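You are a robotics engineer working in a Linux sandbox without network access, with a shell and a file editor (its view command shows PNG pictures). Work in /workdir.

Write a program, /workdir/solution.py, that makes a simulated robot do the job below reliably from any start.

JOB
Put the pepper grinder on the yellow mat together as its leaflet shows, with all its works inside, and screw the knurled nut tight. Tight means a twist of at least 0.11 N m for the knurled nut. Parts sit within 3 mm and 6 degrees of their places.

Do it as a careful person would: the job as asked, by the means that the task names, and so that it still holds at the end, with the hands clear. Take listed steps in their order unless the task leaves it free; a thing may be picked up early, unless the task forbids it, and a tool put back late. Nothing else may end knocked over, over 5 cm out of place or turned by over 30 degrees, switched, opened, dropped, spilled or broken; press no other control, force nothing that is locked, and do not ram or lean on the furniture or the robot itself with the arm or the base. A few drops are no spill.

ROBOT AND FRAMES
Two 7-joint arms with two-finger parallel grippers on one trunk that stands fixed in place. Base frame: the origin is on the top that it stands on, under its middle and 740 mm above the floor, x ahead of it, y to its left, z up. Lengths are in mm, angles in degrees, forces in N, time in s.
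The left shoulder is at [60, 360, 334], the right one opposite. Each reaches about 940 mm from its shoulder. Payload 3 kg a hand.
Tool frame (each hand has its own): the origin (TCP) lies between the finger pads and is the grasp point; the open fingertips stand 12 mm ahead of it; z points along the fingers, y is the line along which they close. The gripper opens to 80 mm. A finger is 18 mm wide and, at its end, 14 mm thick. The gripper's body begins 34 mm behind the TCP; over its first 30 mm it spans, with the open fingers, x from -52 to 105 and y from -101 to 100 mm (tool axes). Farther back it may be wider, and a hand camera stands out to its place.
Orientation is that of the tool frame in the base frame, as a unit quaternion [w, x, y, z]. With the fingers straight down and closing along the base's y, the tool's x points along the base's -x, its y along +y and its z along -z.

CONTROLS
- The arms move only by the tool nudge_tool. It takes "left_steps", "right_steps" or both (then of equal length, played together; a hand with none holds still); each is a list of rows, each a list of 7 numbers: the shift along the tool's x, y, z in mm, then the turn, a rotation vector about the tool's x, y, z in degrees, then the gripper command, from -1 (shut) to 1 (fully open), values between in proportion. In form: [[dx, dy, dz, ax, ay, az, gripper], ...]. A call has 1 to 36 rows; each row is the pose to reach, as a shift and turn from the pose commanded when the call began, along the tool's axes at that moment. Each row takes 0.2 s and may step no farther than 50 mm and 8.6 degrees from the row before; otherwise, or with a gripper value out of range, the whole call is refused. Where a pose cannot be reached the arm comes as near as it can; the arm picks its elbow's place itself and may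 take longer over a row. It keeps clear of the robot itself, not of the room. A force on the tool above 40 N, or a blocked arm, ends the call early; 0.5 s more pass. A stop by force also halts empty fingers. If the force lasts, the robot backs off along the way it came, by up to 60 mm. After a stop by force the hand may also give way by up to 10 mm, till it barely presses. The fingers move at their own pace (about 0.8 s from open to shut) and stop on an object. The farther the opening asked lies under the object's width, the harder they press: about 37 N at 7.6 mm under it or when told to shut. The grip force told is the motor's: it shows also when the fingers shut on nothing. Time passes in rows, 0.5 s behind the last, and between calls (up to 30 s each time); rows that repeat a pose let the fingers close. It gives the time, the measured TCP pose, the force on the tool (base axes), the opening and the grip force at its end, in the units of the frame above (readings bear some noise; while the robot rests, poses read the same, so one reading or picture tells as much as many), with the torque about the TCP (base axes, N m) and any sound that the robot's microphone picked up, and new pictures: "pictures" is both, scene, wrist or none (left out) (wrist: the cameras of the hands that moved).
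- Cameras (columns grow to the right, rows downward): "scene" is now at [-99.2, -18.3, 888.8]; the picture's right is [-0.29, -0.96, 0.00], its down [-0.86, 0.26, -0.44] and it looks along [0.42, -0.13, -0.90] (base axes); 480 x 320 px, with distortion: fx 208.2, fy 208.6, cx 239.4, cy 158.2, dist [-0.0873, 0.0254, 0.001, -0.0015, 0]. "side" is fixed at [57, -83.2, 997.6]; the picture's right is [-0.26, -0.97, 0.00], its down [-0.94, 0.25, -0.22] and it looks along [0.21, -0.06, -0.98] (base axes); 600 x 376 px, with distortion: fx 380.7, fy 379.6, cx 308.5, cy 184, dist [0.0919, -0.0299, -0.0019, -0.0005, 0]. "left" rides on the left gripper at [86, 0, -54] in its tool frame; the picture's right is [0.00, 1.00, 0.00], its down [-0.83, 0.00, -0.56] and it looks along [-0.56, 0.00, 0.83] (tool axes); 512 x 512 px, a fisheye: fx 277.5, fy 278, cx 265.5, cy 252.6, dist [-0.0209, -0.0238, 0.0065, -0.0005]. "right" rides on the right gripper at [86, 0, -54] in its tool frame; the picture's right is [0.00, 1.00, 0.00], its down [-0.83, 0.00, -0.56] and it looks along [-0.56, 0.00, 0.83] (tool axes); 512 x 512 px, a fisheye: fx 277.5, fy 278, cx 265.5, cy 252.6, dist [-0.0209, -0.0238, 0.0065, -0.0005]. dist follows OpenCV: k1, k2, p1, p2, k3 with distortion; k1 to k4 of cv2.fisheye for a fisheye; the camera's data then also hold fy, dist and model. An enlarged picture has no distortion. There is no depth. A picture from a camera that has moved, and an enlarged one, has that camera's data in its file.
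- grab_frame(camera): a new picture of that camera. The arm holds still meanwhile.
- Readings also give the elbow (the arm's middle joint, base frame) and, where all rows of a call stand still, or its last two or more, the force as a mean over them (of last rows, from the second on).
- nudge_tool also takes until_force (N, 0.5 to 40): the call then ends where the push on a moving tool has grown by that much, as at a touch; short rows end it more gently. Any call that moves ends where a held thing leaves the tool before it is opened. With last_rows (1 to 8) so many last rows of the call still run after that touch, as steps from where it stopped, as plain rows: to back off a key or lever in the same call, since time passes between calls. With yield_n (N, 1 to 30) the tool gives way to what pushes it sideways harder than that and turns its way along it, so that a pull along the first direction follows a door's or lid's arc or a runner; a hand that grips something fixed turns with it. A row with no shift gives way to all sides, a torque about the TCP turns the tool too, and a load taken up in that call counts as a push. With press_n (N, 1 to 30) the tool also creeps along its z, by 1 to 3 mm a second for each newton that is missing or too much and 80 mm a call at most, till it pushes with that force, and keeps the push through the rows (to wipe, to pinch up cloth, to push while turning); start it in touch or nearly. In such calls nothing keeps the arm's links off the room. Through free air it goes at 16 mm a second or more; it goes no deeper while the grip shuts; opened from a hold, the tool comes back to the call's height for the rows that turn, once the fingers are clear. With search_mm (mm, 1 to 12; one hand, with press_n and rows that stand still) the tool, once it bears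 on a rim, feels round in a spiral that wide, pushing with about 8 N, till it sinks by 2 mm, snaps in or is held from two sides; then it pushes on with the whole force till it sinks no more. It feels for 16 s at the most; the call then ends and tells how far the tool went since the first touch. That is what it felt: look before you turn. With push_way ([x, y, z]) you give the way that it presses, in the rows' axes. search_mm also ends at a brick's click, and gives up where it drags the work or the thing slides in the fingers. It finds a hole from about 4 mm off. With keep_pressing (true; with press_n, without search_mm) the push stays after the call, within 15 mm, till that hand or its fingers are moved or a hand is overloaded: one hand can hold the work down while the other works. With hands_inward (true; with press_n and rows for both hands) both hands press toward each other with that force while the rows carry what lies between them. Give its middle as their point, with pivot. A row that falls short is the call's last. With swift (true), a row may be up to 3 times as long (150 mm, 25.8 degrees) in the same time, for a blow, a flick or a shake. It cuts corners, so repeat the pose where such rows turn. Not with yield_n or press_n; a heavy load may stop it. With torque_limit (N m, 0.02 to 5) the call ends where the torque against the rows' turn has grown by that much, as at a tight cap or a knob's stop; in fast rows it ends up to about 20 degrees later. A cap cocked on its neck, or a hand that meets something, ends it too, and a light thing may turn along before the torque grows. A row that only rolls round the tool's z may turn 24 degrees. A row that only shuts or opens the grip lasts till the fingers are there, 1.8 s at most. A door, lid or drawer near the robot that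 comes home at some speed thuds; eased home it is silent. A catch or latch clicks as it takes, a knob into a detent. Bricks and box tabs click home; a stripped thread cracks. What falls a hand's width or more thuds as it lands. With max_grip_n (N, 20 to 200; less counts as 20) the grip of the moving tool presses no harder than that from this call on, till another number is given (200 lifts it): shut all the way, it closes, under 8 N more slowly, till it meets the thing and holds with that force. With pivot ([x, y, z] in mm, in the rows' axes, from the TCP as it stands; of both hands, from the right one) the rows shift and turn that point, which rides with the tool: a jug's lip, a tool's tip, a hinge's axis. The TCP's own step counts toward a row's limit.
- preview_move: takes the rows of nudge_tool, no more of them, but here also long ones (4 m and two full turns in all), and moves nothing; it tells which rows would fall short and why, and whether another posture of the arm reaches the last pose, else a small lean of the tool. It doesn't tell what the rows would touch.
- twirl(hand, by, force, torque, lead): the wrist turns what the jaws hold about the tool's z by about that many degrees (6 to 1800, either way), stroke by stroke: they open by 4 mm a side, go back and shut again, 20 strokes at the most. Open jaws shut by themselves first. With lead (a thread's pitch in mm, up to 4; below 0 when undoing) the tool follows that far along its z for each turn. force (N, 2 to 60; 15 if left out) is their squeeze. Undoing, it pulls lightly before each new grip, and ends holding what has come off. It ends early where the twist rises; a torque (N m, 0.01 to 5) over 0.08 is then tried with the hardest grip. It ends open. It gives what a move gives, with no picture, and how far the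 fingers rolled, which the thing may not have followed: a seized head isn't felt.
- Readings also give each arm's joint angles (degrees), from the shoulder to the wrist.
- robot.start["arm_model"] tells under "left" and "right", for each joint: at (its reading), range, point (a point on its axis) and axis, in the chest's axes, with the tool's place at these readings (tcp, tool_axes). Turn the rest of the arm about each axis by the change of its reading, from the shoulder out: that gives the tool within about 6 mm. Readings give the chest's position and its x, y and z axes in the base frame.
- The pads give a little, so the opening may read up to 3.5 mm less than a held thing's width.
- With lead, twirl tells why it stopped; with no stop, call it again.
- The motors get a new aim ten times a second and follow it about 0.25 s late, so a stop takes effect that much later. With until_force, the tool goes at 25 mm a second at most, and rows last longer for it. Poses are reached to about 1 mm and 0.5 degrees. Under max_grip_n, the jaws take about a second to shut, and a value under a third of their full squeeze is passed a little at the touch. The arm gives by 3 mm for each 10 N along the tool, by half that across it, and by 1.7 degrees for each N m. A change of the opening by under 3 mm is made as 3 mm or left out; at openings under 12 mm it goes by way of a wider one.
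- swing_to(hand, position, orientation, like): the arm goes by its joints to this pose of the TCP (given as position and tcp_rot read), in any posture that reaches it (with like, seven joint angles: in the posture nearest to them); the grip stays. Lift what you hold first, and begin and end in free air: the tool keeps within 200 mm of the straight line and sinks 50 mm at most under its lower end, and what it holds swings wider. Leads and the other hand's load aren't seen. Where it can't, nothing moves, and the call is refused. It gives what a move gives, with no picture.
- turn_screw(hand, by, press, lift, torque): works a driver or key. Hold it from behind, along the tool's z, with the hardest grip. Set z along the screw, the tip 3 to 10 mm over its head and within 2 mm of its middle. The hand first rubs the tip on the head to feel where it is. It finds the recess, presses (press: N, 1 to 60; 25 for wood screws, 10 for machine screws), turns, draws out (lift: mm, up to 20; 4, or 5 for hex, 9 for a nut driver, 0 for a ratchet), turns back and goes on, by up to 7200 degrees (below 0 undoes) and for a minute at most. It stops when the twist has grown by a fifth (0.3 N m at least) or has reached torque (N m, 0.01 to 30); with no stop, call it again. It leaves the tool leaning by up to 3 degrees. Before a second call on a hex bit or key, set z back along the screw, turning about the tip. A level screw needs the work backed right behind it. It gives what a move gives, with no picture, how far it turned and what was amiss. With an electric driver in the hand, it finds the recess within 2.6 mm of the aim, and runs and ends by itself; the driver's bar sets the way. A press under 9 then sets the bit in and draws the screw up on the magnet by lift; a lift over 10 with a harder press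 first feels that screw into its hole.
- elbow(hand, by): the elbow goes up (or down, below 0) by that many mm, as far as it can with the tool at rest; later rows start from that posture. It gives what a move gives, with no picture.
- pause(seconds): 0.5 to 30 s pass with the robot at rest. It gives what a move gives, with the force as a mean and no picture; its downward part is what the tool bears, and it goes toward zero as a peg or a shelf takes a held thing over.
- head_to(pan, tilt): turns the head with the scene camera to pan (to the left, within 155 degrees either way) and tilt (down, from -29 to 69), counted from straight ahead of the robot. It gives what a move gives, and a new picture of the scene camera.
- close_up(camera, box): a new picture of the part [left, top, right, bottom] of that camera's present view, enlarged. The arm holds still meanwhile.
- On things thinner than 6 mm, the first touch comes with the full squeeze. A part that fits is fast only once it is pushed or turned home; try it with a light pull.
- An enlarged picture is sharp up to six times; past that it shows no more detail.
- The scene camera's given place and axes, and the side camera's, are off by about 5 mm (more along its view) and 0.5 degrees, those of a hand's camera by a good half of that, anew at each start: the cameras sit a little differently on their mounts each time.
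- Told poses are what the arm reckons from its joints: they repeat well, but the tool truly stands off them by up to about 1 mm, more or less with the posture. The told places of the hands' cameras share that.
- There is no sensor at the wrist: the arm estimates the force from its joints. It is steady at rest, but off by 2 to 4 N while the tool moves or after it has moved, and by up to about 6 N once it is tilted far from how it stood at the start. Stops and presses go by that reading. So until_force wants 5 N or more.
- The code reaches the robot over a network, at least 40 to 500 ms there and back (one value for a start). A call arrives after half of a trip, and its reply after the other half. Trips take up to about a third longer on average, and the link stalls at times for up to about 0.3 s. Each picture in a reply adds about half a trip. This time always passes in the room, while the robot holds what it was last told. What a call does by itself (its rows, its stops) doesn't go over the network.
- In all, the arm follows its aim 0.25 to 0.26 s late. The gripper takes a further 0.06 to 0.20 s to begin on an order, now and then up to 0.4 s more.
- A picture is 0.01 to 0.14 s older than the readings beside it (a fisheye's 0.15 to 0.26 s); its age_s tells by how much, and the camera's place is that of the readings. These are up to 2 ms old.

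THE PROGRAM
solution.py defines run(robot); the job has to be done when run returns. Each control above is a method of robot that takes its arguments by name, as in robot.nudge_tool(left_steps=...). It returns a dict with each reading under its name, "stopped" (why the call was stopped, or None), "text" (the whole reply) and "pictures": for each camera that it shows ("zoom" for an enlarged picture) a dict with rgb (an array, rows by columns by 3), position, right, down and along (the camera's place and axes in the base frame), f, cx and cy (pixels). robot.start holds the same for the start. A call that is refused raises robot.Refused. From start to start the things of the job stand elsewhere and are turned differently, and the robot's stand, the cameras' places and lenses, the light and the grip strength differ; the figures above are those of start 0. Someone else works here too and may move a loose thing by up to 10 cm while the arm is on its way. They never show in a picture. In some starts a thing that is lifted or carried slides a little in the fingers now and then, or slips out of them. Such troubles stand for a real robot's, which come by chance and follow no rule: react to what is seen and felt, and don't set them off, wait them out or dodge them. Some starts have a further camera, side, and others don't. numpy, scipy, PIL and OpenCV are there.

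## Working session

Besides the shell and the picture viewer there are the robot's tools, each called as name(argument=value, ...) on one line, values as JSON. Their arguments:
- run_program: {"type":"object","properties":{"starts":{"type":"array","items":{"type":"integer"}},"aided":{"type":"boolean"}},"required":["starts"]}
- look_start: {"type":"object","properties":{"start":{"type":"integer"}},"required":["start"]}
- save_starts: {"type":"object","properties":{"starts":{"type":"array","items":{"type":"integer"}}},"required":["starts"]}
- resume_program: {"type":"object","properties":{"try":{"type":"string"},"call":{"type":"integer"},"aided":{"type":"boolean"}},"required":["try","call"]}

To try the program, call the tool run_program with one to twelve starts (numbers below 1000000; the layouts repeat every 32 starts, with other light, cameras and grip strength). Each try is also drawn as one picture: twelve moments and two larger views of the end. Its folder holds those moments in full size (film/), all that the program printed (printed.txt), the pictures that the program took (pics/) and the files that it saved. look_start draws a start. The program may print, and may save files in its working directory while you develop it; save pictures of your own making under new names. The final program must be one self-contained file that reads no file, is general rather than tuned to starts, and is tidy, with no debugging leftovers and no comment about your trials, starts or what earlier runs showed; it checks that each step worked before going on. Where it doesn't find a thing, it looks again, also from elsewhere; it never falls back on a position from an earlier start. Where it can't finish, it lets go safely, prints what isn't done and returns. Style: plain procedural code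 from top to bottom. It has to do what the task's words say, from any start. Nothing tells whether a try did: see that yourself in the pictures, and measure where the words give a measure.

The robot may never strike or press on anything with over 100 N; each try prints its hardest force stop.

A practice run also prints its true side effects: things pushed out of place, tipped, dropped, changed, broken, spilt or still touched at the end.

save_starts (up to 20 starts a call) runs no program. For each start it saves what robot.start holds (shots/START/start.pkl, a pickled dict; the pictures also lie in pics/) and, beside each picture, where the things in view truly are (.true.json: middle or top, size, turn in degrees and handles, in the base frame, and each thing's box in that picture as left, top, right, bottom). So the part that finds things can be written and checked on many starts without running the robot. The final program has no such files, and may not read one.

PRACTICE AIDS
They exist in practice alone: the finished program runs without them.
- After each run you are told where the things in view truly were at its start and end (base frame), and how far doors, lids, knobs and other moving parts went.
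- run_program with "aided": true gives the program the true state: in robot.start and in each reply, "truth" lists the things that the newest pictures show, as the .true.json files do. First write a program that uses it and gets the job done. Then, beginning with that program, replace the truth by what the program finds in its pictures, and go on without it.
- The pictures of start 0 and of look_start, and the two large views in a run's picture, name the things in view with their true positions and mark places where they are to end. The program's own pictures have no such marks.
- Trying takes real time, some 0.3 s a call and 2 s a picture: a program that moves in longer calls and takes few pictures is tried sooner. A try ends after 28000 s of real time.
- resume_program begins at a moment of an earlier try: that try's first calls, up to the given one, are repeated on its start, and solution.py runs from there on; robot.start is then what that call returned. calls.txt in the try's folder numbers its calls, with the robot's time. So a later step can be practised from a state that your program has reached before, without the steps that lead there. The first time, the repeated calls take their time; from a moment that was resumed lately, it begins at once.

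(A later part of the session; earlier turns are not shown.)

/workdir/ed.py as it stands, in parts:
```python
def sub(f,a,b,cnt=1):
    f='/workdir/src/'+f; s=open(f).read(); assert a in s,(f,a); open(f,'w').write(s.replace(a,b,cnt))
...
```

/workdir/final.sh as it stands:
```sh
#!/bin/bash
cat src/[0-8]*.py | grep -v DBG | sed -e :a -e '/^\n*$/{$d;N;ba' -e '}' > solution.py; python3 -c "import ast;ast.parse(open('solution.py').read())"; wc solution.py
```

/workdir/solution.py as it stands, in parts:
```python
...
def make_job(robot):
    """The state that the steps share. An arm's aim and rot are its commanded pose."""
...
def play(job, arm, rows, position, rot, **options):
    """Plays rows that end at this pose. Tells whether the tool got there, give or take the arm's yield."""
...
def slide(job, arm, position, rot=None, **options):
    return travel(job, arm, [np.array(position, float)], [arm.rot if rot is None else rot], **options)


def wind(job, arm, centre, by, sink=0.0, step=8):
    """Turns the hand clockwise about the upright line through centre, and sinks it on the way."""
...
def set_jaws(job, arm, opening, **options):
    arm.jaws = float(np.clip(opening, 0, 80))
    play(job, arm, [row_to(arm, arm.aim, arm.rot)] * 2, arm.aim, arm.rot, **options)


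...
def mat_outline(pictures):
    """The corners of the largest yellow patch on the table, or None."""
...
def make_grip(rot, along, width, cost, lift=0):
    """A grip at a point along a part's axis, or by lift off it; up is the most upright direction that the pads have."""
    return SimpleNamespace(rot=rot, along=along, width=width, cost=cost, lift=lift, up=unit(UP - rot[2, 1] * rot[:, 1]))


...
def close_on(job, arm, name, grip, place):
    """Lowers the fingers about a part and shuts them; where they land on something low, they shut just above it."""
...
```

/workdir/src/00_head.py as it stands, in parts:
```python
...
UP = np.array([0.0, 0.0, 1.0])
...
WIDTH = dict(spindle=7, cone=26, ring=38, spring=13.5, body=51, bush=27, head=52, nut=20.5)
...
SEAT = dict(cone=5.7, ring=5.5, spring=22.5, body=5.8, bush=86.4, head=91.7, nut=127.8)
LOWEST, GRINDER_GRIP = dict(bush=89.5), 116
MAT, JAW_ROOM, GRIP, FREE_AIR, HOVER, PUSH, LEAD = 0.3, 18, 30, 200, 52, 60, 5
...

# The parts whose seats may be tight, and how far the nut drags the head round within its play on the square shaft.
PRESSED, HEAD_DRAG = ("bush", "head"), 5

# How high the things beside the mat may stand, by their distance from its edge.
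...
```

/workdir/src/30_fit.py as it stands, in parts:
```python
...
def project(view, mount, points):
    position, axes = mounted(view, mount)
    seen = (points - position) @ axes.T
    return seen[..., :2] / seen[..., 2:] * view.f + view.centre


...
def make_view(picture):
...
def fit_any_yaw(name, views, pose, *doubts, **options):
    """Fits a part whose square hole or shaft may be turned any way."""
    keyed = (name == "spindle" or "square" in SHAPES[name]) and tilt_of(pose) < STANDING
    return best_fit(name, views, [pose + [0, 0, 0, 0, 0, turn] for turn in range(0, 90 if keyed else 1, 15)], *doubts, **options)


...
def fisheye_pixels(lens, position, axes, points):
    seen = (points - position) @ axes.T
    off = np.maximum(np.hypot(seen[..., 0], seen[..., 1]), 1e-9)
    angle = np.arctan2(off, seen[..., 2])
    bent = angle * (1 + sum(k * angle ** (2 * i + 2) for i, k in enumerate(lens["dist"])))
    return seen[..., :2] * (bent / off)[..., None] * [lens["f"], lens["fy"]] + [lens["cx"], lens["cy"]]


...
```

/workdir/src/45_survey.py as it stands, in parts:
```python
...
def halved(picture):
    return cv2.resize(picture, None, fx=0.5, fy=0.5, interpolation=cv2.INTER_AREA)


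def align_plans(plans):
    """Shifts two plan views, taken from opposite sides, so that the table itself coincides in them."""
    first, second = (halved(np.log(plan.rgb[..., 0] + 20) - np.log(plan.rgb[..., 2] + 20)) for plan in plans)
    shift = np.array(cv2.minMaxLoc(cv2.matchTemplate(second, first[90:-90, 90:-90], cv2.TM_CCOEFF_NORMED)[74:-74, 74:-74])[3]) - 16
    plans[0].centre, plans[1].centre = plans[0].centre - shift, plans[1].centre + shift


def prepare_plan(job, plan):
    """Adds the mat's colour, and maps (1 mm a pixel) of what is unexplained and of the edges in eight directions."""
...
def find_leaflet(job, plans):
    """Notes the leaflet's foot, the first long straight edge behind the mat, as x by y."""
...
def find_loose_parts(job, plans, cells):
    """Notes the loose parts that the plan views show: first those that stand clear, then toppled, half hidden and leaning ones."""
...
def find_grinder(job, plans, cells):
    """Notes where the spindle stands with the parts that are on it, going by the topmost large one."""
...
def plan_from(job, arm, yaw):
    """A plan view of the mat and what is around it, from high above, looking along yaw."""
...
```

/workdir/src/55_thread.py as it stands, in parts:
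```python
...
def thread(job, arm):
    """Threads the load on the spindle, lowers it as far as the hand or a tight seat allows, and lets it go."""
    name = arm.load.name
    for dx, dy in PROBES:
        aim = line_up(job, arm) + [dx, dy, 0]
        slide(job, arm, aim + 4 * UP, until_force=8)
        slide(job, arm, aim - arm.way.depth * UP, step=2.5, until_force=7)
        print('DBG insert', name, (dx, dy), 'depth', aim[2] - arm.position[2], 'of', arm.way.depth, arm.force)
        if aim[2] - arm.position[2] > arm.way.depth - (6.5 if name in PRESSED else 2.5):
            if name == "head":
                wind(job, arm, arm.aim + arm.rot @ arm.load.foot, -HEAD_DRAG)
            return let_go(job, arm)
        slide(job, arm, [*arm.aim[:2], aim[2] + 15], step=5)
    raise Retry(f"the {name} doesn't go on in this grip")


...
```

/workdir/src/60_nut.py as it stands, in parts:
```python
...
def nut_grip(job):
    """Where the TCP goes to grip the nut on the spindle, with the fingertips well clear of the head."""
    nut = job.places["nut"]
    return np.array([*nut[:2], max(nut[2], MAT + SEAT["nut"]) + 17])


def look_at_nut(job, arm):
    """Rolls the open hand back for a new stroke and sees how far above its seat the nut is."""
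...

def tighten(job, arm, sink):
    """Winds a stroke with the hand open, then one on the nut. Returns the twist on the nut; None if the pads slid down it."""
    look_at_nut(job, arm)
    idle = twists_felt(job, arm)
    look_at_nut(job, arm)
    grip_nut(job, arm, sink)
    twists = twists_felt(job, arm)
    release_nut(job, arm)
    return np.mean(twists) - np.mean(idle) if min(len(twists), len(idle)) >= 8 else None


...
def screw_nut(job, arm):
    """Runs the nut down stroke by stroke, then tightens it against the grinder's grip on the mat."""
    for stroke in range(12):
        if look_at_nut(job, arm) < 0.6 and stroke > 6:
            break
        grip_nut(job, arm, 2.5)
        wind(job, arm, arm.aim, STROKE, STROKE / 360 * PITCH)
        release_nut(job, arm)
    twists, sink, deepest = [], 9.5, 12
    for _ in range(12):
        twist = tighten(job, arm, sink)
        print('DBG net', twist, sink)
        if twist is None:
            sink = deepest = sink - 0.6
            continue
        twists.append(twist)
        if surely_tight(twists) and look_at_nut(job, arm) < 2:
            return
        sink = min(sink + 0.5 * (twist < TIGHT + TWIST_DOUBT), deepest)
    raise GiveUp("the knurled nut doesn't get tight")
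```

```bash
cd /workdir && cat src/45_survey.py src/40_find.py; cmp solution.py old/final_v4.py && echo same
```

```text
# ---------------------------------------------------------------- looking round the table

def plan_view(arm, whole, tiles, area):
    """An area of the table as seen straight down from where a camera is, pieced together from its pictures."""
    camera = SimpleNamespace(position=np.array(whole["position"]), axes=np.array([whole["right"], whole["down"], whole["along"]]))
    eye, axes = mounted(camera, arm.mount)
    ground = np.stack(np.meshgrid(*(np.arange(low + 2, high, 4.0) for low, high in area.T), [0.0], indexing="ij"), -1)[:, :, 0]
    spread = lambda pixels: cv2.resize(pixels.astype(np.float32), None, fx=8, fy=8)
    plan = cv2.remap(whole["rgb"], spread(fisheye_pixels(whole, eye, axes, ground)), None, cv2.INTER_LINEAR).astype(np.float32)
    for tile in sorted(tiles, key=lambda tile: tile.f):
        pixels = project(tile, arm.mount, ground)
        inset = np.minimum(pixels, 511 - pixels).min(2)
        piece = cv2.remap(tile.rgb, spread(pixels), None, cv2.INTER_LINEAR)
        if (inset > 0).any():
            exposure = np.median((plan[4::8, 4::8][inset > 0] + 1) / (piece[4::8, 4::8][inset > 0] + 1), axis=0)
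            plan += np.clip(spread(inset) / 12, 0, 1)[..., None] * (piece * exposure - plan)
    cy, cx = (eye[:2] - area[0]) * 2 - 0.5
    return make_view(dict(rgb=plan, f=2 * eye[2], cx=cx, cy=cy, position=eye, right=[0, 1, 0], down=[1, 0, 0], along=-UP))


def halved(picture):
    return cv2.resize(picture, None, fx=0.5, fy=0.5, interpolation=cv2.INTER_AREA)


def align_plans(plans):
    """Shifts two plan views, taken from opposite sides, so that the table itself coincides in them."""
    first, second = (halved(np.log(plan.rgb[..., 0] + 20) - np.log(plan.rgb[..., 2] + 20)) for plan in plans)
    shift = np.array(cv2.minMaxLoc(cv2.matchTemplate(second, first[90:-90, 90:-90], cv2.TM_CCOEFF_NORMED)[74:-74, 74:-74])[3]) - 16
    plans[0].centre, plans[1].centre = plans[0].centre - shift, plans[1].centre + shift


def prepare_plan(job, plan):
    """Adds the mat's colour, and maps (1 mm a pixel) of what is unexplained and of the edges in eight directions."""
    (left, top), (right, bottom) = np.sort(project(plan, np.zeros(6), np.insert(job.mat, 2, 0, axis=1)), axis=0)[1:3].astype(int)
    plan.mat_colour = np.median(plan.rgb[top:bottom:8, left:right:8], axis=(0, 1))
    du, dv = plan.slopes
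    uu, uv, vv = (halved((a * b).sum(2)) for a, b in ((du, du), (du, dv), (dv, dv)))
    across = [np.sqrt(np.abs(uu * c * c + 2 * uv * c * s + vv * s * s)) for c, s, _ in circle(1, 0, 16)[:8].astype(np.float32)]
    clear = [np.clip((across[k] - 1.2 * across[k - 4] - 2) / 6, 0, 1) for k in range(8)]
    plan.edges = np.array([cv2.dilate(layer, np.ones((3, 3))) for layer in clear])
    plan.unexplained = np.ones(uu.shape, np.uint8)


def find_leaflet(job, plans):
    """Notes the leaflet's foot, the first long straight edge behind the mat, as x by y."""
    middle, along = job.mat[:, 1].mean(), np.arange(-160, 161, 4.0)
    x, slope = np.meshgrid(job.mat[:, 0].max() + np.arange(14, 80), np.arange(-0.12, 0.121, 0.005))
    lines = np.stack(np.broadcast_arrays(x[..., None] + slope[..., None] * along, middle + along, 0.0), -1)
    pixels = [np.clip(project(plan, np.zeros(6), lines) / 2, 0, np.array(plan.unexplained.shape[::-1]) - 1).astype(int) for plan in plans]
    score = np.mean([plan.edges[4][at[..., 1], at[..., 0]].mean(2) for plan, at in zip(plans, pixels)], axis=0)
    clear = score > max(0.6, 0.85 * score.max())
    if clear.any():
        first = clear & (x < x[clear].min() + 4)
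        job.leaflet = [slope[first].mean(), x[first].mean() - slope[first].mean() * middle - 3]


def outlines(plan, name, pose):
    """Convex polygons that cover a part in a plan view."""
    profiles = [SHAPES[name]["profile"]]
    if name == "spindle":
        profiles = [[(FOOT_RADIUS, 0), (FOOT_RADIUS, FOOT_HEIGHT)], [(4, 0), (4, TIP)]]
    to_pixels = lambda points: project(plan, np.zeros(6), points @ turn_of(pose[3:]).T + pose[:3])
    return [silhouette(profile, to_pixels)[2] for profile in profiles]


def explain(plans, name, pose):
    """Takes a part that has been found out of the search for the others."""
    for plan in plans:
        for outline in outlines(plan, name, pose):
            cv2.fillConvexPoly(plan.unexplained, np.round(outline / 2).astype(np.int32), 0)
            cv2.polylines(plan.unexplained, [np.round(outline / 2).astype(np.int32)], True, 0, 4)
        plan.edges *= plan.unexplained


def resting_pose(name, place, tilt, yaw, height):
    """The pose of a part that rests at a tilt, with its top toward yaw and its middle over place."""
    pose = pose_of(np.zeros(3), spin(yaw) @ turn_of([0, tilt, 0]))
    middle = turn_of(pose[3:])[:2, 2] * size_of(name)[1] / 2
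    profile = np.array(SHAPES[name]["profile"] + [(FOOT_RADIUS, 0)] * (name == "spindle"))
    pose[:3] = *(place[:2] - middle), MAT + height + (profile @ [np.sin(np.radians(tilt)), -np.cos(np.radians(tilt))]).max()
    return pose


def edge_scores(plans, name, pose, steps):
    """The share of a part's unhidden edges that the plan views show, for the pose shifted by all these steps in x and y."""
    shown, unhidden, count = 0, 0, 0
    for plan in plans:
        points, normals = (column[::2] for column in edges(name, pose, plan, np.zeros(6), False))
        points = points @ turn_of(pose[3:]).T + pose[:3]
        gain = plan.position[2] / (plan.position[2] - points[:, 2])
        pixels = (project(plan, np.zeros(6), points)[..., None] / 2 + gain[:, None, None] * steps + 0.25).astype(int)
        rows, columns = (np.clip(pixels[:, 1 - k], 0, plan.unexplained.shape[k] - 1) for k in (0, 1))
        direction = np.round(heading(normals.T) / 22.5).astype(int) % 8
        shown = shown + plan.edges[direction[:, None, None], rows[:, :, None], columns[:, None]].sum(0)
        unhidden = unhidden + plan.unexplained[rows[:, :, None], columns[:, None]].sum(0)
        count += len(points)
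    return shown / (0.8 * unhidden + 0.2 * count + 1e-6)


def sightings(plans, name, tilts, cells, height=0):
    """The likeliest poses of a part at these tilts and this height over the table, within 50 mm of some places."""
    steps, found = np.arange(-50, 51, 2.0), []
    for tilt in tilts:
        turn = 180 if len(SHAPES[name]["rests"]) == 2 and name != "spindle" else 360
        for yaw in np.arange(0, turn, min(15, 450 / size_of(name)[1]) if tilt % 180 else 360):
            for cell in cells:
                scores = edge_scores(plans, name, resting_pose(name, cell, tilt, yaw, height), steps)
                best = np.unravel_index(scores.argmax(), scores.shape)
                found.append((scores[best], cell + steps[list(best)], tilt, yaw))
    chosen = []
    for _, place, tilt, yaw in sorted(found, key=lambda sighting: -sighting[0]):
        alike = [other for other in chosen if np.linalg.norm(other[0] - place) < 25]
        if len(chosen) < 8 and len(alike) < 4 and all(other[1] != tilt or abs((other[2] - yaw + 180) % 360 - 180) > 40 for other in alike):
            chosen.append((place, tilt, yaw))
    return [resting_pose(name, *sighting, height) for sighting in chosen]


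def colour_misfit(plans, name, pose):
    """How far the colour within a part's outline is from what it should be; 0 within the usual spread."""
    ratios = []
    for plan in plans:
        inside = cv2.fillConvexPoly(np.zeros_like(plan.unexplained), np.round(outlines(plan, name, pose)[0] / 2).astype(np.int32), 1)
        ratios.append((plan.rgb[::2, ::2][cv2.erode(inside, np.ones((3, 3))) & plan.unexplained > 0] + 10) / (plan.mat_colour + 10))
    red, green, blue = np.log(np.median(np.vstack(ratios + [np.ones(3)]), axis=0))
    off = np.abs(np.array([green, red - green, blue - green]) - SHAPES[name]["colour"])
    return np.maximum(off / [0.35, 0.12, 0.4] - 1, 0).sum()


def weigh(plans, name, pose):
    """Fits a sighting to the plan views, and gives it a merit that is near 1 where edges and colour bear it out."""
    seen = fit(name, plans, pose, [2, 2, 0.1, 0.01, 0.01, 5], np.zeros(6), keyed=False, slack=1.0)
    shown = edge_scores(plans, name, seen.pose, np.zeros(1))[0, 0]
    seen.name, seen.merit = name, (2 * shown + seen.found.mean() + seen.found.max()) / 4 - 0.2 * colour_misfit(plans, name, seen.pose)
    return seen


def middle_of(name, pose):
    return pose[:3] + turn_of(pose[3:])[:, 2] * size_of(name)[1] / 2


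def best_rest(plans, seen):
    """Compares a sighting with the part's other ways to rest in that place. The more edges one accounts for, the better."""
    rivals = sightings(plans, seen.name, SHAPES[seen.name]["rests"], [middle_of(seen.name, seen.pose)[:2]])
    edge_count = lambda pose: np.mean([len(edges(seen.name, pose, plan, np.zeros(6), False)[0]) for plan in plans])
    return max([seen] + [weigh(plans, seen.name, pose) for pose in rivals], key=lambda seen: seen.merit + edge_count(seen.pose) / 700)


def is_possible(job, seen):
    """A part can't be where another is, nor on the leaflet, whose drawings look much like it.

    Among other people's things beside the mat, it has to be plain to see.
    """
    middle = middle_of(seen.name, seen.pose)
    apart = all(np.linalg.norm((middle_of(name, pose) - middle)[:2]) > 12 for name, pose in job.places.items())
    beside = abs(middle[1] - job.mat[:, 1].mean()) > np.ptp(job.mat[:, 1]) / 2 + 45
    return apart and gap_to_leaflet(job, middle) > -8 and (seen.merit > PLAIN or not beside)


def find_loose_parts(job, plans, cells):
    """Notes the loose parts that the plan views show: first those that stand clear, then toppled, half hidden and leaning ones."""
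    loose = [name for name in SHAPES if name not in job.done or len(job.done) == 1]
    for lie, least in (("on end", 0.72), ("on end", 0.66), ("at rest", 0.58), ("leaning", 0.62)):
        sighted = []
        for name in (name for name in loose if name not in job.places):
            rests = SHAPES[name]["rests"]
            tilts = {"on end": {0, 180} & set(rests), "at rest": rests, "leaning": range(20, max(rests), 20)}[lie]
            sighted += [weigh(plans, name, pose) for pose in sightings(plans, name, tilts, cells)]
        for seen in sorted((seen for seen in sighted if seen.merit > least), key=lambda seen: -seen.merit):
            if seen.name not in job.places and is_possible(job, seen) and weigh(plans, seen.name, seen.pose).merit > least:
                job.places[seen.name] = best_rest(plans, seen).pose
                print('DBG found', seen.name, lie, job.places[seen.name], round(seen.merit, 2))
                explain(plans, seen.name, job.places[seen.name])


def find_grinder(job, plans, cells):
    """Notes where the spindle stands with the parts that are on it, going by the topmost large one."""
    name = [name for name in job.done if name in ("spindle", "body", "head")][-1]
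    sighted = [weigh(plans, name, pose) for pose in sightings(plans, name, [0], cells, SEAT.get(name, 0))]
    seen = max(sighted, key=lambda seen: seen.merit)
    print('DBG grinder', name, seen.pose, round(seen.merit, 2))
    if seen.merit > 0.5:
        move_grinder(job, np.array([*seen.pose[:2], MAT, 0, 0, job.spindle_yaw]))
        for name in job.done:
            explain(plans, name, job.places[name])


def plan_from(job, arm, yaw):
    """A plan view of the mat and what is around it, from high above, looking along yaw."""
    middle = np.append(job.mat.mean(0).round(), 0)
    if not go_above(job, arm, yaw):
        raise Retry("the hand can't get above the mat")
    whole = job.robot.grab_frame(camera=arm.name)["pictures"][arm.name]
    tile = np.column_stack([CORNERS * [90, 110], np.zeros(4)])
    tiles = [close_look(job, arm, middle + [x, y, 0] + tile) for x in (-230, -50, 130) for y in (-220, 0, 220)]
    return plan_view(arm, whole, tiles, middle[:2] + [[-340, -400], [260, 400]])


def look_round(job, arm):
    """Finds anew where the grinder and the loose parts are; while one is missing, it looks again from other sides."""
    cells, found = [job.mat.mean(0) + [x, y] for x in range(-280, 221, 100) for y in range(-300, 301, 100)], {}
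    for _ in range(3):
        yaw, job.looks, job.places = (90, 45, 135)[job.looks % 3], job.looks + 1, {}
        plans = [plan_from(job, arm, yaw), plan_from(job, arm, yaw - 180)]
        align_plans(plans)
        for plan in plans:
            prepare_plan(job, plan)
        find_leaflet(job, plans)
        if len(job.done) > 1:
            find_grinder(job, plans, cells)
        find_loose_parts(job, plans, cells)
        if len(job.done) == 1 and "spindle" in job.places:
            doubt = [1, 1, 0.1, 0.01, 0.01, 5]
            job.places["spindle"] = fit_any_yaw("spindle", plans, job.places["spindle"], doubt, np.zeros(6), slack=1.0).pose
        job.places = found = {**found, **job.places}
        if len(found) == len(SHAPES):
            return
    if "spindle" not in found:
        raise GiveUp("the spindle is nowhere to be seen")


# ---------------------------------------------------------------- finding the mat

def picture_pixels(picture, points):
    """Where points appear in a whole picture of any camera."""
    position, axes = np.array(picture["position"]), np.array([picture["right"], picture["down"], picture["along"]])
    if picture["model"] == "fisheye":
        return fisheye_pixels(picture, position, axes, points)
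    seen = (points - position) @ axes.T
    lens = np.array([[picture["f"], 0, picture["cx"]], [0, picture["fy"], picture["cy"]], [0, 0, 1]])
    pixels = cv2.projectPoints(seen.reshape(-1, 3), np.zeros(3), np.zeros(3), lens, np.array(picture["dist"]))[0]
    return np.where(np.hypot(seen[..., :1], seen[..., 1:2]) < 1.7 * seen[..., 2:], pixels.reshape(*points.shape[:-1], 2), -9)


def mat_outline(pictures):
    """The corners of the largest yellow patch on the table, or None."""
    ground = np.stack(np.meshgrid(np.arange(0, 760, 4.0), np.arange(-860, 860, 4.0), [0.0]), -1)[:, :, 0]
    yellow = np.zeros(ground.shape[:2], np.uint8)
    for picture in pictures:
        plan = cv2.remap(picture["rgb"], picture_pixels(picture, ground).astype(np.float32), None, cv2.INTER_LINEAR)
        yellow |= cv2.inRange(cv2.cvtColor(cv2.blur(plan, (3, 3)), cv2.COLOR_RGB2HSV), (12, 120, 35), (36, 255, 255))
    count, labels, stats, _ = cv2.connectedComponentsWithStats(cv2.morphologyEx(yellow, cv2.MORPH_OPEN, np.ones((5, 5))))
    if count < 2 or stats[1:, cv2.CC_STAT_AREA].max() < 1500:
        return None
    patch = ground[labels == 1 + stats[1:, cv2.CC_STAT_AREA].argmax(), :2]
    return cv2.boxPoints(cv2.minAreaRect(patch.astype(np.float32)))


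def find_mat(job):
    job.mat = mat_outline([job.robot.start["pictures"]["scene"]])
    for pan in (-40, 0, 40, -70, 70):
        if job.mat is None:
            job.mat = mat_outline([job.robot.head_to(pan=pan, tilt=60)["pictures"]["scene"]])
    if job.mat is None:
        raise GiveUp("there is no yellow mat to be seen")


def choose_arm(job):
    """Parks the arm that is farther from the mat and returns the other."""
    arm, idle = sorted(job.arms.values(), key=lambda arm: abs(arm.shoulder[1] - job.mat[:, 1].mean()))
    slide(job, idle, [*idle.aim[:2], 420], until_force=15)
    go_to(job, idle, [([350, idle.shoulder[1], 420], tool_axes(0))])
    slide(job, arm, [*arm.aim[:2], 380], until_force=15)
    return arm


def go_above(job, arm, yaw):
    """Brings the open hand high above the mat, with its camera looking along yaw. Tells whether it got there."""
    leave(job, arm)
    set_jaws(job, arm, 80)
    rot = tool_axes(yaw)
    return any(go_to(job, arm, [(np.append(job.mat.mean(0), height) + 65 * rot[:, 0], rot)]) for height in (400, 440, 480))


def measure_mat(job, arm):
    """Sees the mat's outline from close by; the leaflet stands just behind it."""
    if go_above(job, arm, 90):
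        outline = mat_outline([job.robot.grab_frame(camera=arm.name)["pictures"][arm.name]])
        job.mat = job.mat if outline is None else outline
    job.leaflet = [job.mat[:, 0].max() + 15]


def views_round(job, arm, points, past, heights):
    """Enlarged pictures of some points from up to three sides, with the hand so far past them and at one of these heights."""
    arm.jaws, middle, views = 80, points.mean(0) * [1, 1, 0], []
    for yaw in (-60, 40, 140):
        ways = []
        for turn, height in product((0, -20, 20, -40, 40), heights):
            rot = tool_axes(yaw + turn)
            ways.append(way_down(arm, [middle + height * UP - past * rot[:, 0]], rot, FREE_AIR + 30, abs(turn) / 20 + height / 30))
        if enter(job, arm, rank(job, arm, ways, hand_boxes(80), obstacles(job))):
            views.append(close_look(job, arm, points))
    return views


def calibrate(job, arm):
    """Measures the spindle from three sides, and with it how the hand's camera sits on its mount."""
    spindle = job.places["spindle"]
    views = views_round(job, arm, np.vstack([circle(36, 0, 8), circle(16, TIP, 8)]) + spindle[:3], 62, [185])
    if len(views) < 2:
        raise GiveUp("the spindle is out of reach")
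    seen = fit_any_yaw("spindle", views, spindle, [2, 2, 0.01, 0.01, 0.01, 5], arm.mount, MOUNT_DOUBT)
    seen = fit("spindle", views, seen.pose, [1, 1, 0.01, 0.01, 0.01, 3], seen.mount, np.array([1, 1, 1, 0.3, 0.3, 0.3]))
    if seen.found.min() < 0.5:
        raise Retry("the spindle is not where it was")
    arm.mount, arm.mount_doubt = seen.mount, np.zeros(6)
    move_grinder(job, seen.pose)
    print('DBG mount', arm.mount)


same
```

View /workdir/runs/070_start92/film.png

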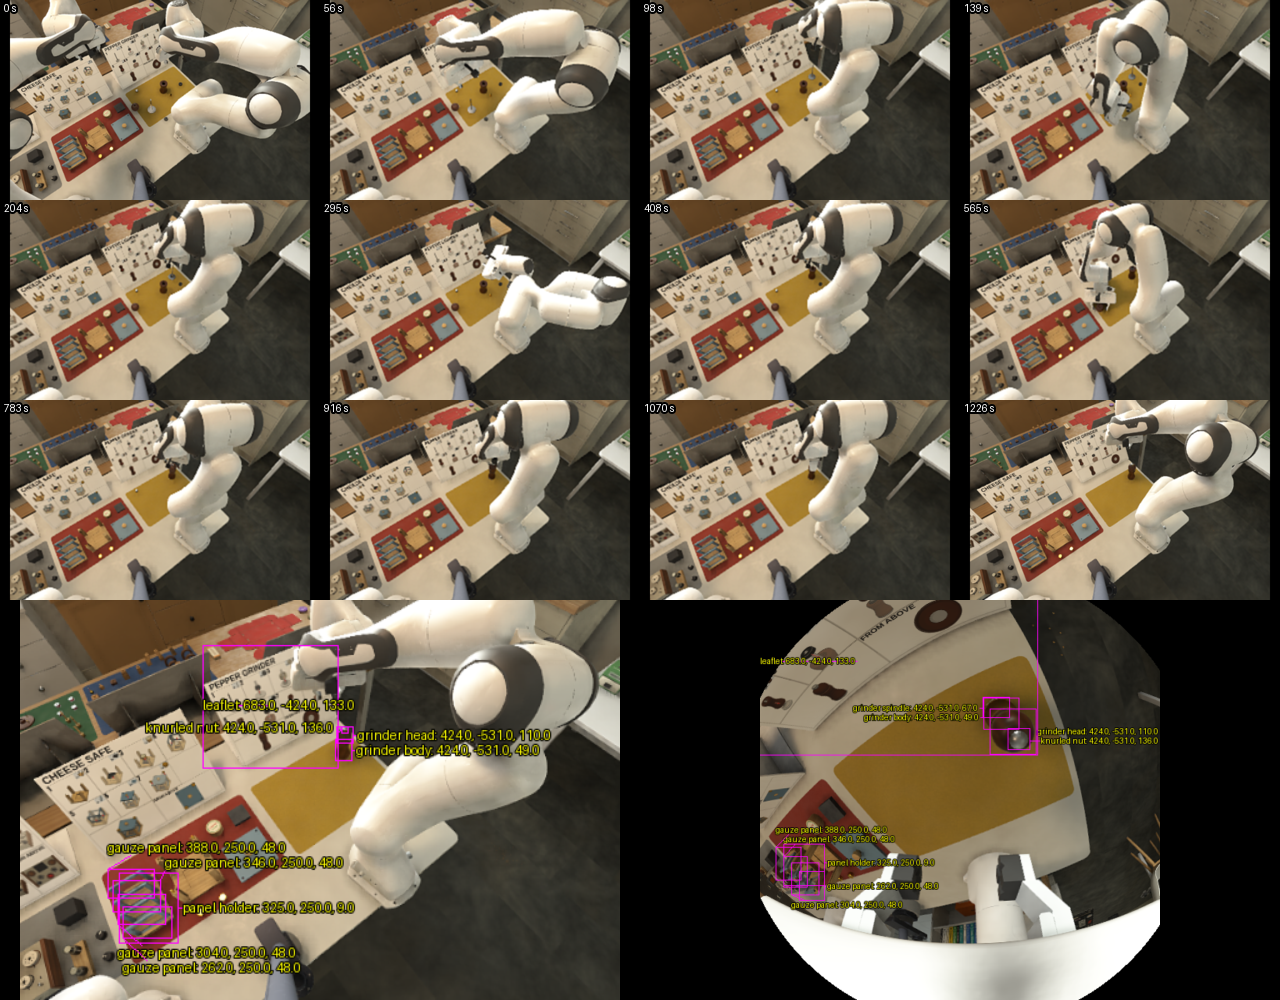

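```bash
cd /workdir && cat src/30_fit.py; cat off.py | head -60
```

```text
# ---------------------------------------------------------------- fitting a part to pictures

def mounted(view, mount):
    """Place and axes of a hand camera, corrected by how it sits on its mount."""
    if not mount.any():
        return view.position, view.axes
    return view.position + mount[:3] @ view.axes, Rot.from_rotvec(mount[3:], degrees=True).as_matrix() @ view.axes


def project(view, mount, points):
    position, axes = mounted(view, mount)
    seen = (points - position) @ axes.T
    return seen[..., :2] / seen[..., 2:] * view.f + view.centre


def segment(start, end, count):
    share = (np.arange(count)[:, None] + 1) / (count + 1)
    return start + share * (np.array(end) - start), np.tile(np.array(end) - start, (count, 1))


def silhouette(profile, to_pixels):
    """Points and directions along the outline of a round part, leaving out hollow flanks."""
    cloud = np.vstack([circle(radius, height, 72) for radius, height in profile])
    pixels = to_pixels(cloud)
    order = cv2.convexHull(pixels.astype(np.float32), returnPoints=False)[:, 0]
    order = np.append(order, order[0])
    length = np.append(0, np.cumsum(np.linalg.norm(np.diff(pixels[order], axis=0), axis=1)))
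    at = np.linspace(0, length[-1], 90, endpoint=False)
    k = np.searchsorted(length, at, side="right") - 1
    along = cloud[order[k + 1]] - cloud[order[k]]
    points = cloud[order[k]] + along * ((at - length[k]) / (length[k + 1] - length[k]))[:, None]
    solid = np.abs(along[:, 2]) < 25
    return points[solid], along[solid], pixels[order]


def shaft_edges(eye, to_pixels, keyed):
    """Pieces of edge on the spindle below its tip: the foot, and the shaft as a square bar or, of unknown yaw, as a round one."""
    pieces = [silhouette([(FOOT_RADIUS, 0.3), (FOOT_RADIUS, FOOT_HEIGHT)], to_pixels)[:2]]
    for k in range(4 if keyed else 0):
        corner, neighbour = CORNERS[k] * SHAFT_HALF, CORNERS[k - 1] * SHAFT_HALF
        pieces.append(segment([*corner, SHOULDER], [*neighbour, SHOULDER], 10))
        if (CORNERS[k] * eye[:2] > SHAFT_HALF).any():
            pieces.append(segment([*corner, SHOULDER], [*corner, SHOULDER - 24], 16))
    for side in () if keyed else (-3.8, 3.8):
        flank = side * unit(np.cross(UP, eye))
        pieces.append(segment(flank + SHOULDER * UP, flank + 40 * UP, 24))
    return pieces


def edges(name, pose, view, mount, keyed=True):
    """Points (in the part's frame) on the edges that a view shows of a part, and their normals in the picture.

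    Unless keyed, the edges that depend on the part's yaw are left out.
    """
    shape, rot = SHAPES[name], turn_of(pose[3:])
    to_pixels = lambda points: project(view, mount, points @ rot.T + pose[:3])
    eye = (mounted(view, mount)[0] - pose[:3]) @ rot
    faces_eye = lambda height: unit(eye - height * UP)[2] * (1 if height else -1) > 0.15
    points, along, hull = silhouette(shape["profile"], to_pixels)
    pieces = [(points, along)]
    for rim in (circle(radius, height, 40) for radius, height in shape["rims"] if faces_eye(height)):
        pieces.append((rim, np.cross(UP, rim)))
    if keyed and "square" in shape and tilt_of(pose) < 60:
        half, height = shape["square"]
        pieces += [segment([*CORNERS[k] * half, height], [*CORNERS[k - 1] * half, height], 10) for k in range(4)]
    if name == "spindle":
        pieces = pieces if keyed else [(points[::5], along[::5])]
        for points, along in shaft_edges(eye, to_pixels, keyed and tilt_of(pose) < 60):
            free = [cv2.pointPolygonTest(hull.astype(np.float32), tuple(p), True) < -2 for p in to_pixels(points)]
            pieces.append((points[free], along[free]))
    points, along = (np.vstack(column) for column in zip(*pieces))
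    pixels = to_pixels(points)
    step = to_pixels(points + along * 0.01) - pixels
    normals = step[:, ::-1] * [1, -1] / np.linalg.norm(step, axis=1, keepdims=True)
    inside = ((pixels > 6) & (pixels < np.array(view.rgb.shape[1::-1]) - 7)).all(1)
    return points[inside], normals[inside]


def make_view(picture):
    rgb = picture["rgb"].astype(np.float32)
    smooth = cv2.GaussianBlur(np.sqrt(rgb + 12), (0, 0), 1.1)
    slopes = [cv2.Sobel(smooth, cv2.CV_32F, *order, ksize=3) / 8 for order in ((1, 0), (0, 1))]
    grain = np.median(np.sqrt((slopes[0] ** 2 + slopes[1] ** 2).sum(2)))
    return SimpleNamespace(rgb=rgb, slopes=[slope / grain for slope in slopes], f=picture["f"],
                           position=np.array(picture["position"]), centre=np.array([picture["cx"], picture["cy"]]),
                           axes=np.array([picture["right"], picture["down"], picture["along"]]))


def contrast(view, pixels, normals):
    """Slope of the colours across and along edges at these pixels, in units of the picture's grain."""
    u, v = (np.ascontiguousarray(pixels[..., k], np.float32) for k in (0, 1))
    du, dv = (cv2.remap(slope, u, v, cv2.INTER_LINEAR) for slope in view.slopes)
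    nu, nv = normals[:, None, None, 0], normals[:, None, None, 1]
    return np.linalg.norm(du * nu + dv * nv, axis=2), np.linalg.norm(du * nv - dv * nu, axis=2)


def find_edges(view, pixels, normals, reach):
    """How far along each normal the clearest near edge lies, and how sure that is (0 to 1)."""
    offsets = np.arange(-reach - 1, reach + 1.01, 0.5)
    across, along = contrast(view, pixels[:, None] + offsets[:, None] * normals[:, None], normals)
    middle = across[:, 1:-1]
    sure = np.clip((middle - 1.5 * along[:, 1:-1] - 1) / 4, 0, None)
    merit = ((middle > across[:, :-2]) & (middle >= across[:, 2:])) * np.sqrt(np.minimum(sure, 4))
    best = (merit * np.exp(-(offsets[1:-1] / reach) ** 2 * 1.5)).argmax(1)
    rows = np.arange(len(pixels))
    before, peak, after = (across[rows, best + k] for k in range(3))
    between = np.clip((after - before) / (2 * (2 * peak - before - after) + 1e-6), -1, 1)
    return offsets[best + 1] + between / 2, np.minimum(merit[rows, best], 1) ** 2


def best_shift(view, pixels, normals, reach):
    """The shift of a whole outline, in pixels, that lays it best on the picture's edges."""
    steps = np.arange(-reach, reach + 1, 2.0)
    shifts = np.stack(np.meshgrid(steps, steps), -1).reshape(-1, 2)
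    across, along = contrast(view, pixels[:, None] + shifts, normals)
    score = np.clip((across - 1.5 * along - 1) / 6, 0, 1).mean(0).reshape(len(steps), -1)
    return shifts[cv2.GaussianBlur(score.astype(np.float32), (0, 0), 1.0).argmax()]


def fit(name, views, pose, doubt, mount, mount_doubt=0.0, keyed=True, slack=0.1):
    """Fits a part's pose (x, y, z of its foot, two leans, yaw) to the edges in some views.

    The doubts are standard deviations of the guesses. Returns the pose, the mount, and the share of the part's edges
    that was found in each view.
    """
    guess, rot = np.concatenate([pose[:3], np.zeros(3), mount, np.zeros(2 * len(views))]), turn_of(pose[3:])
    top = pose[:3] + rot[:, 2] * size_of(name)[1]
    scales = [view.f / max((top - view.position) @ view.axes[2], np.linalg.norm(top - view.position) / 2) for view in views]
    spread = np.concatenate([doubt, np.ones(6) * mount_doubt, np.repeat(scales, 2) * slack]) + 1e-6
    state = guess.copy()

    def pixels_of(state, k, points):
        return project(views[k], state[6:12], points @ (turn_of(state[3:6]) @ rot).T + state[:3]) + state[12 + 2 * k:14 + 2 * k]

    for round_, reach in enumerate((10, 10, 7, 5, 4, 3, 3, 3)):
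        normal_matrix, pull, found = np.diag(spread ** -2.0), (guess - state) / spread ** 2, []
        for k, view in enumerate(views):
            points, normals = edges(name, pose_of(state[:3], turn_of(state[3:6]) @ rot), view, state[6:12], keyed)
            if len(points) < 10:
                found.append(0.0)
                continue
            pixels = pixels_of(state, k, points)
            shift = np.zeros(2)
            if round_ == 0:
                shift = best_shift(view, pixels, normals, min(80, int(2.5 * scales[k] * np.hypot(spread[:2].max(), spread[6]))))
            miss, sure = find_edges(view, pixels + shift, normals, reach)
            weight = sure / (1 + (miss / (0.35 * reach)) ** 2) / (2.0 * (1 + reach / 3)) ** 2
            slope = np.zeros((len(points), len(state)))
            for i in [*range(12), 12 + 2 * k, 13 + 2 * k]:
                slope[:, i] = ((pixels_of(state + 0.01 * np.eye(len(state))[i], k, points) - pixels) * normals).sum(1) / 0.01
            normal_matrix += slope.T @ (slope * weight[:, None])
            pull += slope.T @ (weight * (miss + normals @ shift))
            found.append(float(np.mean(sure * (np.abs(miss) < 2))))
        state = state + np.linalg.solve(normal_matrix, pull)
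    return SimpleNamespace(pose=pose_of(state[:3], turn_of(state[3:6]) @ rot), mount=state[6:12], found=np.array(found))


def best_of(fits, lead):
    """The fit that finds most edges; the first one, being the likeliest, has a lead over the others."""
    return max(fits, key=lambda seen: seen.found.mean() + lead * (seen is fits[0]))


def best_fit(name, views, poses, *doubts, **options):
    return best_of([fit(name, views, pose, *doubts, **options) for pose in poses], 0.04)


def fit_any_yaw(name, views, pose, *doubts, **options):
    """Fits a part whose square hole or shaft may be turned any way."""
    keyed = (name == "spindle" or "square" in SHAPES[name]) and tilt_of(pose) < STANDING
    return best_fit(name, views, [pose + [0, 0, 0, 0, 0, turn] for turn in range(0, 90 if keyed else 1, 15)], *doubts, **options)


def camera_of(arm):
    """Where a hand's camera is told to be."""
    return SimpleNamespace(position=arm.position + arm.rot @ CAMERA_PLACE, axes=CAMERA_AXES @ arm.rot.T)


def fisheye_pixels(lens, position, axes, points):
    seen = (points - position) @ axes.T
    off = np.maximum(np.hypot(seen[..., 0], seen[..., 1]), 1e-9)
    angle = np.arctan2(off, seen[..., 2])
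    bent = angle * (1 + sum(k * angle ** (2 * i + 2) for i, k in enumerate(lens["dist"])))
    return seen[..., :2] * (bent / off)[..., None] * [lens["f"], lens["fy"]] + [lens["cx"], lens["cy"]]


def close_look(job, arm, points):
    """An enlarged picture that shows these points."""
    pixels = fisheye_pixels(arm.lens, *mounted(camera_of(arm), arm.mount), points)
    half = np.clip(np.ptp(pixels, axis=0).max() / 2 + 12, 43, 200)
    middle = np.clip((pixels.min(0) + pixels.max(0)) / 2, half, 511 - half)
    box = [int(round(edge)) for edge in (*(middle - half), *(middle + half))]
    return make_view(job.robot.close_up(camera=arm.name, box=box)["pictures"]["zoom"])


from dev import *
from lay import layout
def offline(s):
    st=pickle.load(open(f'/workdir/shots/{s}/start.pkl','rb'))
    job=make_job(SimpleNamespace(start=st)); T,L=layout(s)
    job.places={n:np.array([*t['centre'][:2],0.3,0,0,t['yaw']]) for n,t in T.items()}
    job.leaflet_x=512; y=L['centre'][1]
    job.mat=np.array([[202,y-214],[498,y-214],[498,y+214],[202,y+214]],'f4')
    return job,job.arms['right']
```

```bash
cd /workdir && cp -r src old/src_v4 && python3 - <<'E'
from ed import sub
sub('00_head.py','''# The parts whose seats may be tight, and how far the nut drags the head round within its play on the square shaft.
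PRESSED, HEAD_DRAG = ("bush", "head"), 5
''','''# The parts whose seats may be tight; the head's play either way on the square shaft, and how far tightening drags it round.
PRESSED = ("bush", "head")
HEAD_PLAY, HEAD_DRAG = 8, 2
''')
sub('00_head.py','LOWEST, GRINDER_GRIP = dict(bush=89.5), 116','LOWEST, GRINDER_GRIP, HEAD_GRIP = dict(bush=89.5), 116, 118')
sub('55_thread.py','''            if name == "head":
                wind(job, arm, arm.aim + arm.rot @ arm.load.foot, -HEAD_DRAG)
''','')
sub('60_nut.py','''def tighten(job, arm, sink):''','''def square_head(job, arm):
    """Under the loose nut, turns the head till it takes the shaft along, then back to near the middle of its play."""
    look_at_nut(job, arm)
    close_on(job, arm, "head", make_grip(arm.rot, 0, WIDTH["head"], 0), np.append(job.places["nut"][:2], HEAD_GRIP))
    wind(job, arm, arm.aim, -2.5 * HEAD_PLAY, step=3)
    wind(job, arm, arm.aim, HEAD_PLAY - HEAD_DRAG, step=2)
    set_jaws(job, arm, WIDTH["head"] + JAW_ROOM)
    slide(job, arm, nut_grip(job), step=10)
    set_jaws(job, arm, WIDTH["nut"] + JAW_ROOM)


def tighten(job, arm, sink):''')
sub('60_nut.py','''    for stroke in range(12):
        if look_at_nut''','''    for stroke in range(12):
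        if stroke == 5:
            square_head(job, arm)
        if look_at_nut''')
# memory
sub('30_fit.py','''    rgb = picture["rgb"].astype(np.float32)
    smooth = cv2.GaussianBlur(np.sqrt(rgb + 12), (0, 0), 1.1)
    slopes = [cv2.Sobel(smooth, cv2.CV_32F, *order, ksize=3) / 8 for order in ((1, 0), (0, 1))]
    grain = np.median(np.sqrt((slopes[0] ** 2 + slopes[1] ** 2).sum(2)))
    return SimpleNamespace(rgb=rgb, slopes=[slope / grain for slope in slopes], f=picture["f"],
''','''    """A picture with its camera's data and the slopes of its colours, in units of its grain."""
    rgb, slopes = picture["rgb"], np.empty((2, *picture["rgb"].shape), np.float32)
    for k in range(3):
        smooth = cv2.GaussianBlur(np.sqrt(rgb[..., k].astype(np.float32) + 12), (0, 0), 1.1)
        slopes[0, ..., k], slopes[1, ..., k] = (cv2.Sobel(smooth, cv2.CV_32F, *order, ksize=3) for order in ((1, 0), (0, 1)))
    slopes /= np.sqrt(np.median(np.einsum("aijk,aijk->ij", slopes, slopes)))
    return SimpleNamespace(rgb=rgb, slopes=slopes, f=picture["f"],
''')
sub('45_survey.py','''    plan = cv2.remap(whole["rgb"], spread(fisheye_pixels(whole, eye, axes, ground)), None, cv2.INTER_LINEAR).astype(np.float32)
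    for tile in sorted(tiles, key=lambda tile: tile.f):
        pixels = project(tile, arm.mount, ground)
        inset = np.minimum(pixels, 511 - pixels).min(2)
        piece = cv2.remap(tile.rgb, spread(pixels), None, cv2.INTER_LINEAR)
        if (inset > 0).any():
            exposure = np.median((plan[4::8, 4::8][inset > 0] + 1) / (piece[4::8, 4::8][inset > 0] + 1), axis=0)
            plan += np.clip(spread(inset) / 12, 0, 1)[..., None] * (piece * exposure - plan)
    cy, cx = (eye[:2] - area[0]) * 2 - 0.5
    return make_view(dict(rgb=plan, f=2 * eye[2], cx=cx, cy=cy, position=eye, right=[0, 1, 0], down=[1, 0, 0], along=-UP))
''','''    plan = cv2.remap(whole["rgb"], spread(fisheye_pixels(whole, eye, axes, ground)), None, cv2.INTER_LINEAR).astype(np.float32)
    for tile in sorted(tiles, key=lambda tile: tile.f):
        pixels = project(tile, arm.mount, ground)
        inset = np.minimum(pixels, 511 - pixels).min(2)
        if (inset > 0).any():
            piece = cv2.remap(tile.rgb.astype(np.float32), spread(pixels), None, cv2.INTER_LINEAR)
            piece *= np.median((plan[4::8, 4::8][inset > 0] + 1) / (piece[4::8, 4::8][inset > 0] + 1), axis=0)
            piece -= plan
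            piece *= np.clip(spread(inset) / 12, 0, 1)[..., None]
            plan += piece
    cy, cx = (eye[:2] - area[0]) * 2 - 0.5
    return dict(rgb=plan, f=2 * eye[2], cx=cx, cy=cy, position=eye, right=[0, 1, 0], down=[1, 0, 0], along=-UP)
''')
sub('45_survey.py','''    uu, uv, vv = (halved((a * b).sum(2)) for a, b in''','''    uu, uv, vv = (halved(np.einsum("ijk,ijk->ij", a, b)) for a, b in''')
sub('45_survey.py','''def look_round(job, arm):
    """Finds anew where the grinder and the loose parts are; while one is missing, it looks again from other sides."""
    cells, found = [job.mat.mean(0) + [x, y] for x in range(-280, 221, 100) for y in range(-300, 301, 100)], {}
    for _ in range(3):
        yaw, job.looks, job.places = (90, 45, 135)[job.looks % 3], job.looks + 1, {}
        plans = [plan_from(job, arm, yaw), plan_from(job, arm, yaw - 180)]
        align_plans(plans)
        for plan in plans:
            prepare_plan(job, plan)
        find_leaflet(job, plans)
        if len(job.done) > 1:
            find_grinder(job, plans, cells)
        find_loose_parts(job, plans, cells)
        if len(job.done) == 1 and "spindle" in job.places:
            doubt = [1, 1, 0.1, 0.01, 0.01, 5]
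            job.places["spindle"] = fit_any_yaw("spindle", plans, job.places["spindle"], doubt, np.zeros(6), slack=1.0).pose
        job.places''','''def survey(job, arm, yaw):
    """Notes the leaflet, the grinder and the loose parts, as two plan views from opposite sides show them."""
    cells = [job.mat.mean(0) + [x, y] for x in range(-280, 221, 100) for y in range(-300, 301, 100)]
    plans = [make_view(picture) for picture in (plan_from(job, arm, yaw), plan_from(job, arm, yaw - 180))]
    align_plans(plans)
    for plan in plans:
        prepare_plan(job, plan)
    find_leaflet(job, plans)
    if len(job.done) > 1:
        find_grinder(job, plans, cells)
    find_loose_parts(job, plans, cells)
    if len(job.done) == 1 and "spindle" in job.places:
        doubt = [1, 1, 0.1, 0.01, 0.01, 5]
        job.places["spindle"] = fit_any_yaw("spindle", plans, job.places["spindle"], doubt, np.zeros(6), slack=1.0).pose


def look_round(job, arm):
    """Finds anew where the grinder and the loose parts are; while one is missing, it looks again from other sides."""
    found = {}
    for _ in range(3):
        yaw, job.looks, job.places = (90, 45, 135)[job.looks % 3], job.looks + 1, {}
        survey(job, arm, yaw)
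        job.places''')
E
./final.sh; cp solution.py /tmp/new.py; grep -n "\.rgb\|\.slopes" /tmp/new.py | cut -c1-150
cat > /tmp/mem.py <<'E'
import sys,glob,json,pickle,resource,time,importlib.util,numpy as np
from PIL import Image
from types import SimpleNamespace as NS
sp=importlib.util.spec_from_file_location('s',sys.argv[1]); S=importlib.util.module_from_spec(sp); sp.loader.exec_module(S)
run=sys.argv[2]
rss=lambda: resource.getrusage(0).ru_maxrss//1024
st=pickle.load(open('/workdir/shots/1/start.pkl','rb')); print('base',rss(),st['pictures']['right']['rgb'].dtype,st['arm_model']['right']['range'][6])
def load(f):
    d=json.load(open(f[:-3]+'json')); d['rgb']=np.array(Image.open(f).convert('RGB')); return d
files=[f for f in sorted(glob.glob(f'/workdir/runs/{run}/pics/*.png')) if '000_' not in f][:21]
job=S.make_job(NS(start=st)); arm=job.arms['right']
job.mat=S.mat_outline([load(files[0])]); job.leaflet=[job.mat[:,0].max()+15]
it=iter(files[1:21]*2)
job.robot=NS(grab_frame=lambda **k:dict(pictures=dict(right=load(next(it)))),close_up=lambda **k:dict(pictures=dict(zoom=load(next(it)))))
S.go_above=lambda *a:True
for k in range(2):
    t=time.process_time(); S.look_round(job,arm); print('peak',rss(),'cpu %.1f'%(time.process_time()-t))
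np.set_printoptions(precision=2,suppress=True)
for n,p in sorted(job.places.items()): print(n,p)
print(job.leaflet)
E
(python /tmp/mem.py old/final_v4.py 070_start74 > /tmp/a.txt 2>&1 & python /tmp/mem.py /tmp/new.py 070_start74 > /tmp/b.txt 2>&1; wait); paste /tmp/a.txt /tmp/b.txt
awk '$4!="nudge_tool"' runs/070_start74/calls.txt | tail -22 | tr '\n' ';'
```

```text
 1748 11631 89528 solution.py
535:    inside = ((pixels > 6) & (pixels < np.array(view.rgb.shape[1::-1]) - 7)).all(1)
554:    du, dv = (cv2.remap(slope, u, v, cv2.INTER_LINEAR) for slope in view.slopes)
758:            piece = cv2.remap(tile.rgb.astype(np.float32), spread(pixels), None, cv2.INTER_LINEAR)
773:    first, second = (halved(np.log(plan.rgb[..., 0] + 20) - np.log(plan.rgb[..., 2] + 20)) for plan in plans)
781:    plan.mat_colour = np.median(plan.rgb[top:bottom:8, left:right:8], axis=(0, 1))
782:    du, dv = plan.slopes
869:        ratios.append((plan.rgb[::2, ::2][cv2.erode(inside, np.ones((3, 3))) & plan.unexplained > 0] + 10) / (plan.mat_colour + 10))
base 81 uint8 [-209.0, 119.0]	base 81 uint8 [-209.0, 119.0]
peak 459 cpu 9.9	peak 307 cpu 9.5
peak 459 cpu 9.8	peak 311 cpu 9.4
body [ 431.95 -252.78    0.3     0.     -0.      0.06]	body [ 431.95 -252.78    0.3     0.     -0.      0.06]
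bush [321.16 -80.87   0.3   -0.     0.    -0.01]	bush [321.16 -80.87   0.3   -0.     0.    -0.01]
cone [470.45  -7.44   0.3   -0.     0.    -0.04]	cone [470.45  -7.44   0.3   -0.     0.    -0.04]
head [ 349.92 -282.56    0.29   -0.      0.      0.16]	head [ 349.92 -282.56    0.29   -0.      0.      0.16]
nut [ 434.34 -388.87    0.3    -0.     -0.      0.01]	nut [ 434.34 -388.87    0.3    -0.     -0.      0.01]
ring [181.33  -4.59   0.3   -0.    -0.    -0.33]	ring [181.33  -4.59   0.3   -0.    -0.    -0.33]
spindle [ 402.56 -118.72    0.3    -0.     -0.     74.76]	spindle [ 402.56 -118.72    0.3    -0.     -0.     74.76]
spring [ 205.87 -256.6    -0.2     0.     -0.      0.03]	spring [ 205.87 -256.6    -0.2     0.     -0.      0.03]
[np.float64(0.02754716981132089), np.float64(521.6226415094341)]	[np.float64(0.02754716981132089), np.float64(521.6226415094341)]
299 603.8 s close_up;305 613.3 s close_up;306 618.5 s swing_to;307 618.8 s preview_move;310 623.0 s close_up;312 625.6 s close_up;313 627.3 s close_up;323 653.2 s close_up;332 676.7 s close_up;341 701.0 s close_up;350 724.7 s close_up;359 749.0 s close_up;368 773.1 s close_up;377 797.7 s close_up;386 822.0 s close_up;388 823.5 s close_up;405 857.7 s close_up;427 898.8 s close_up;444 931.6 s close_up;466 971.7 s close_up;483 1004.0 s close_up;505 1043.8 s close_up;
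```

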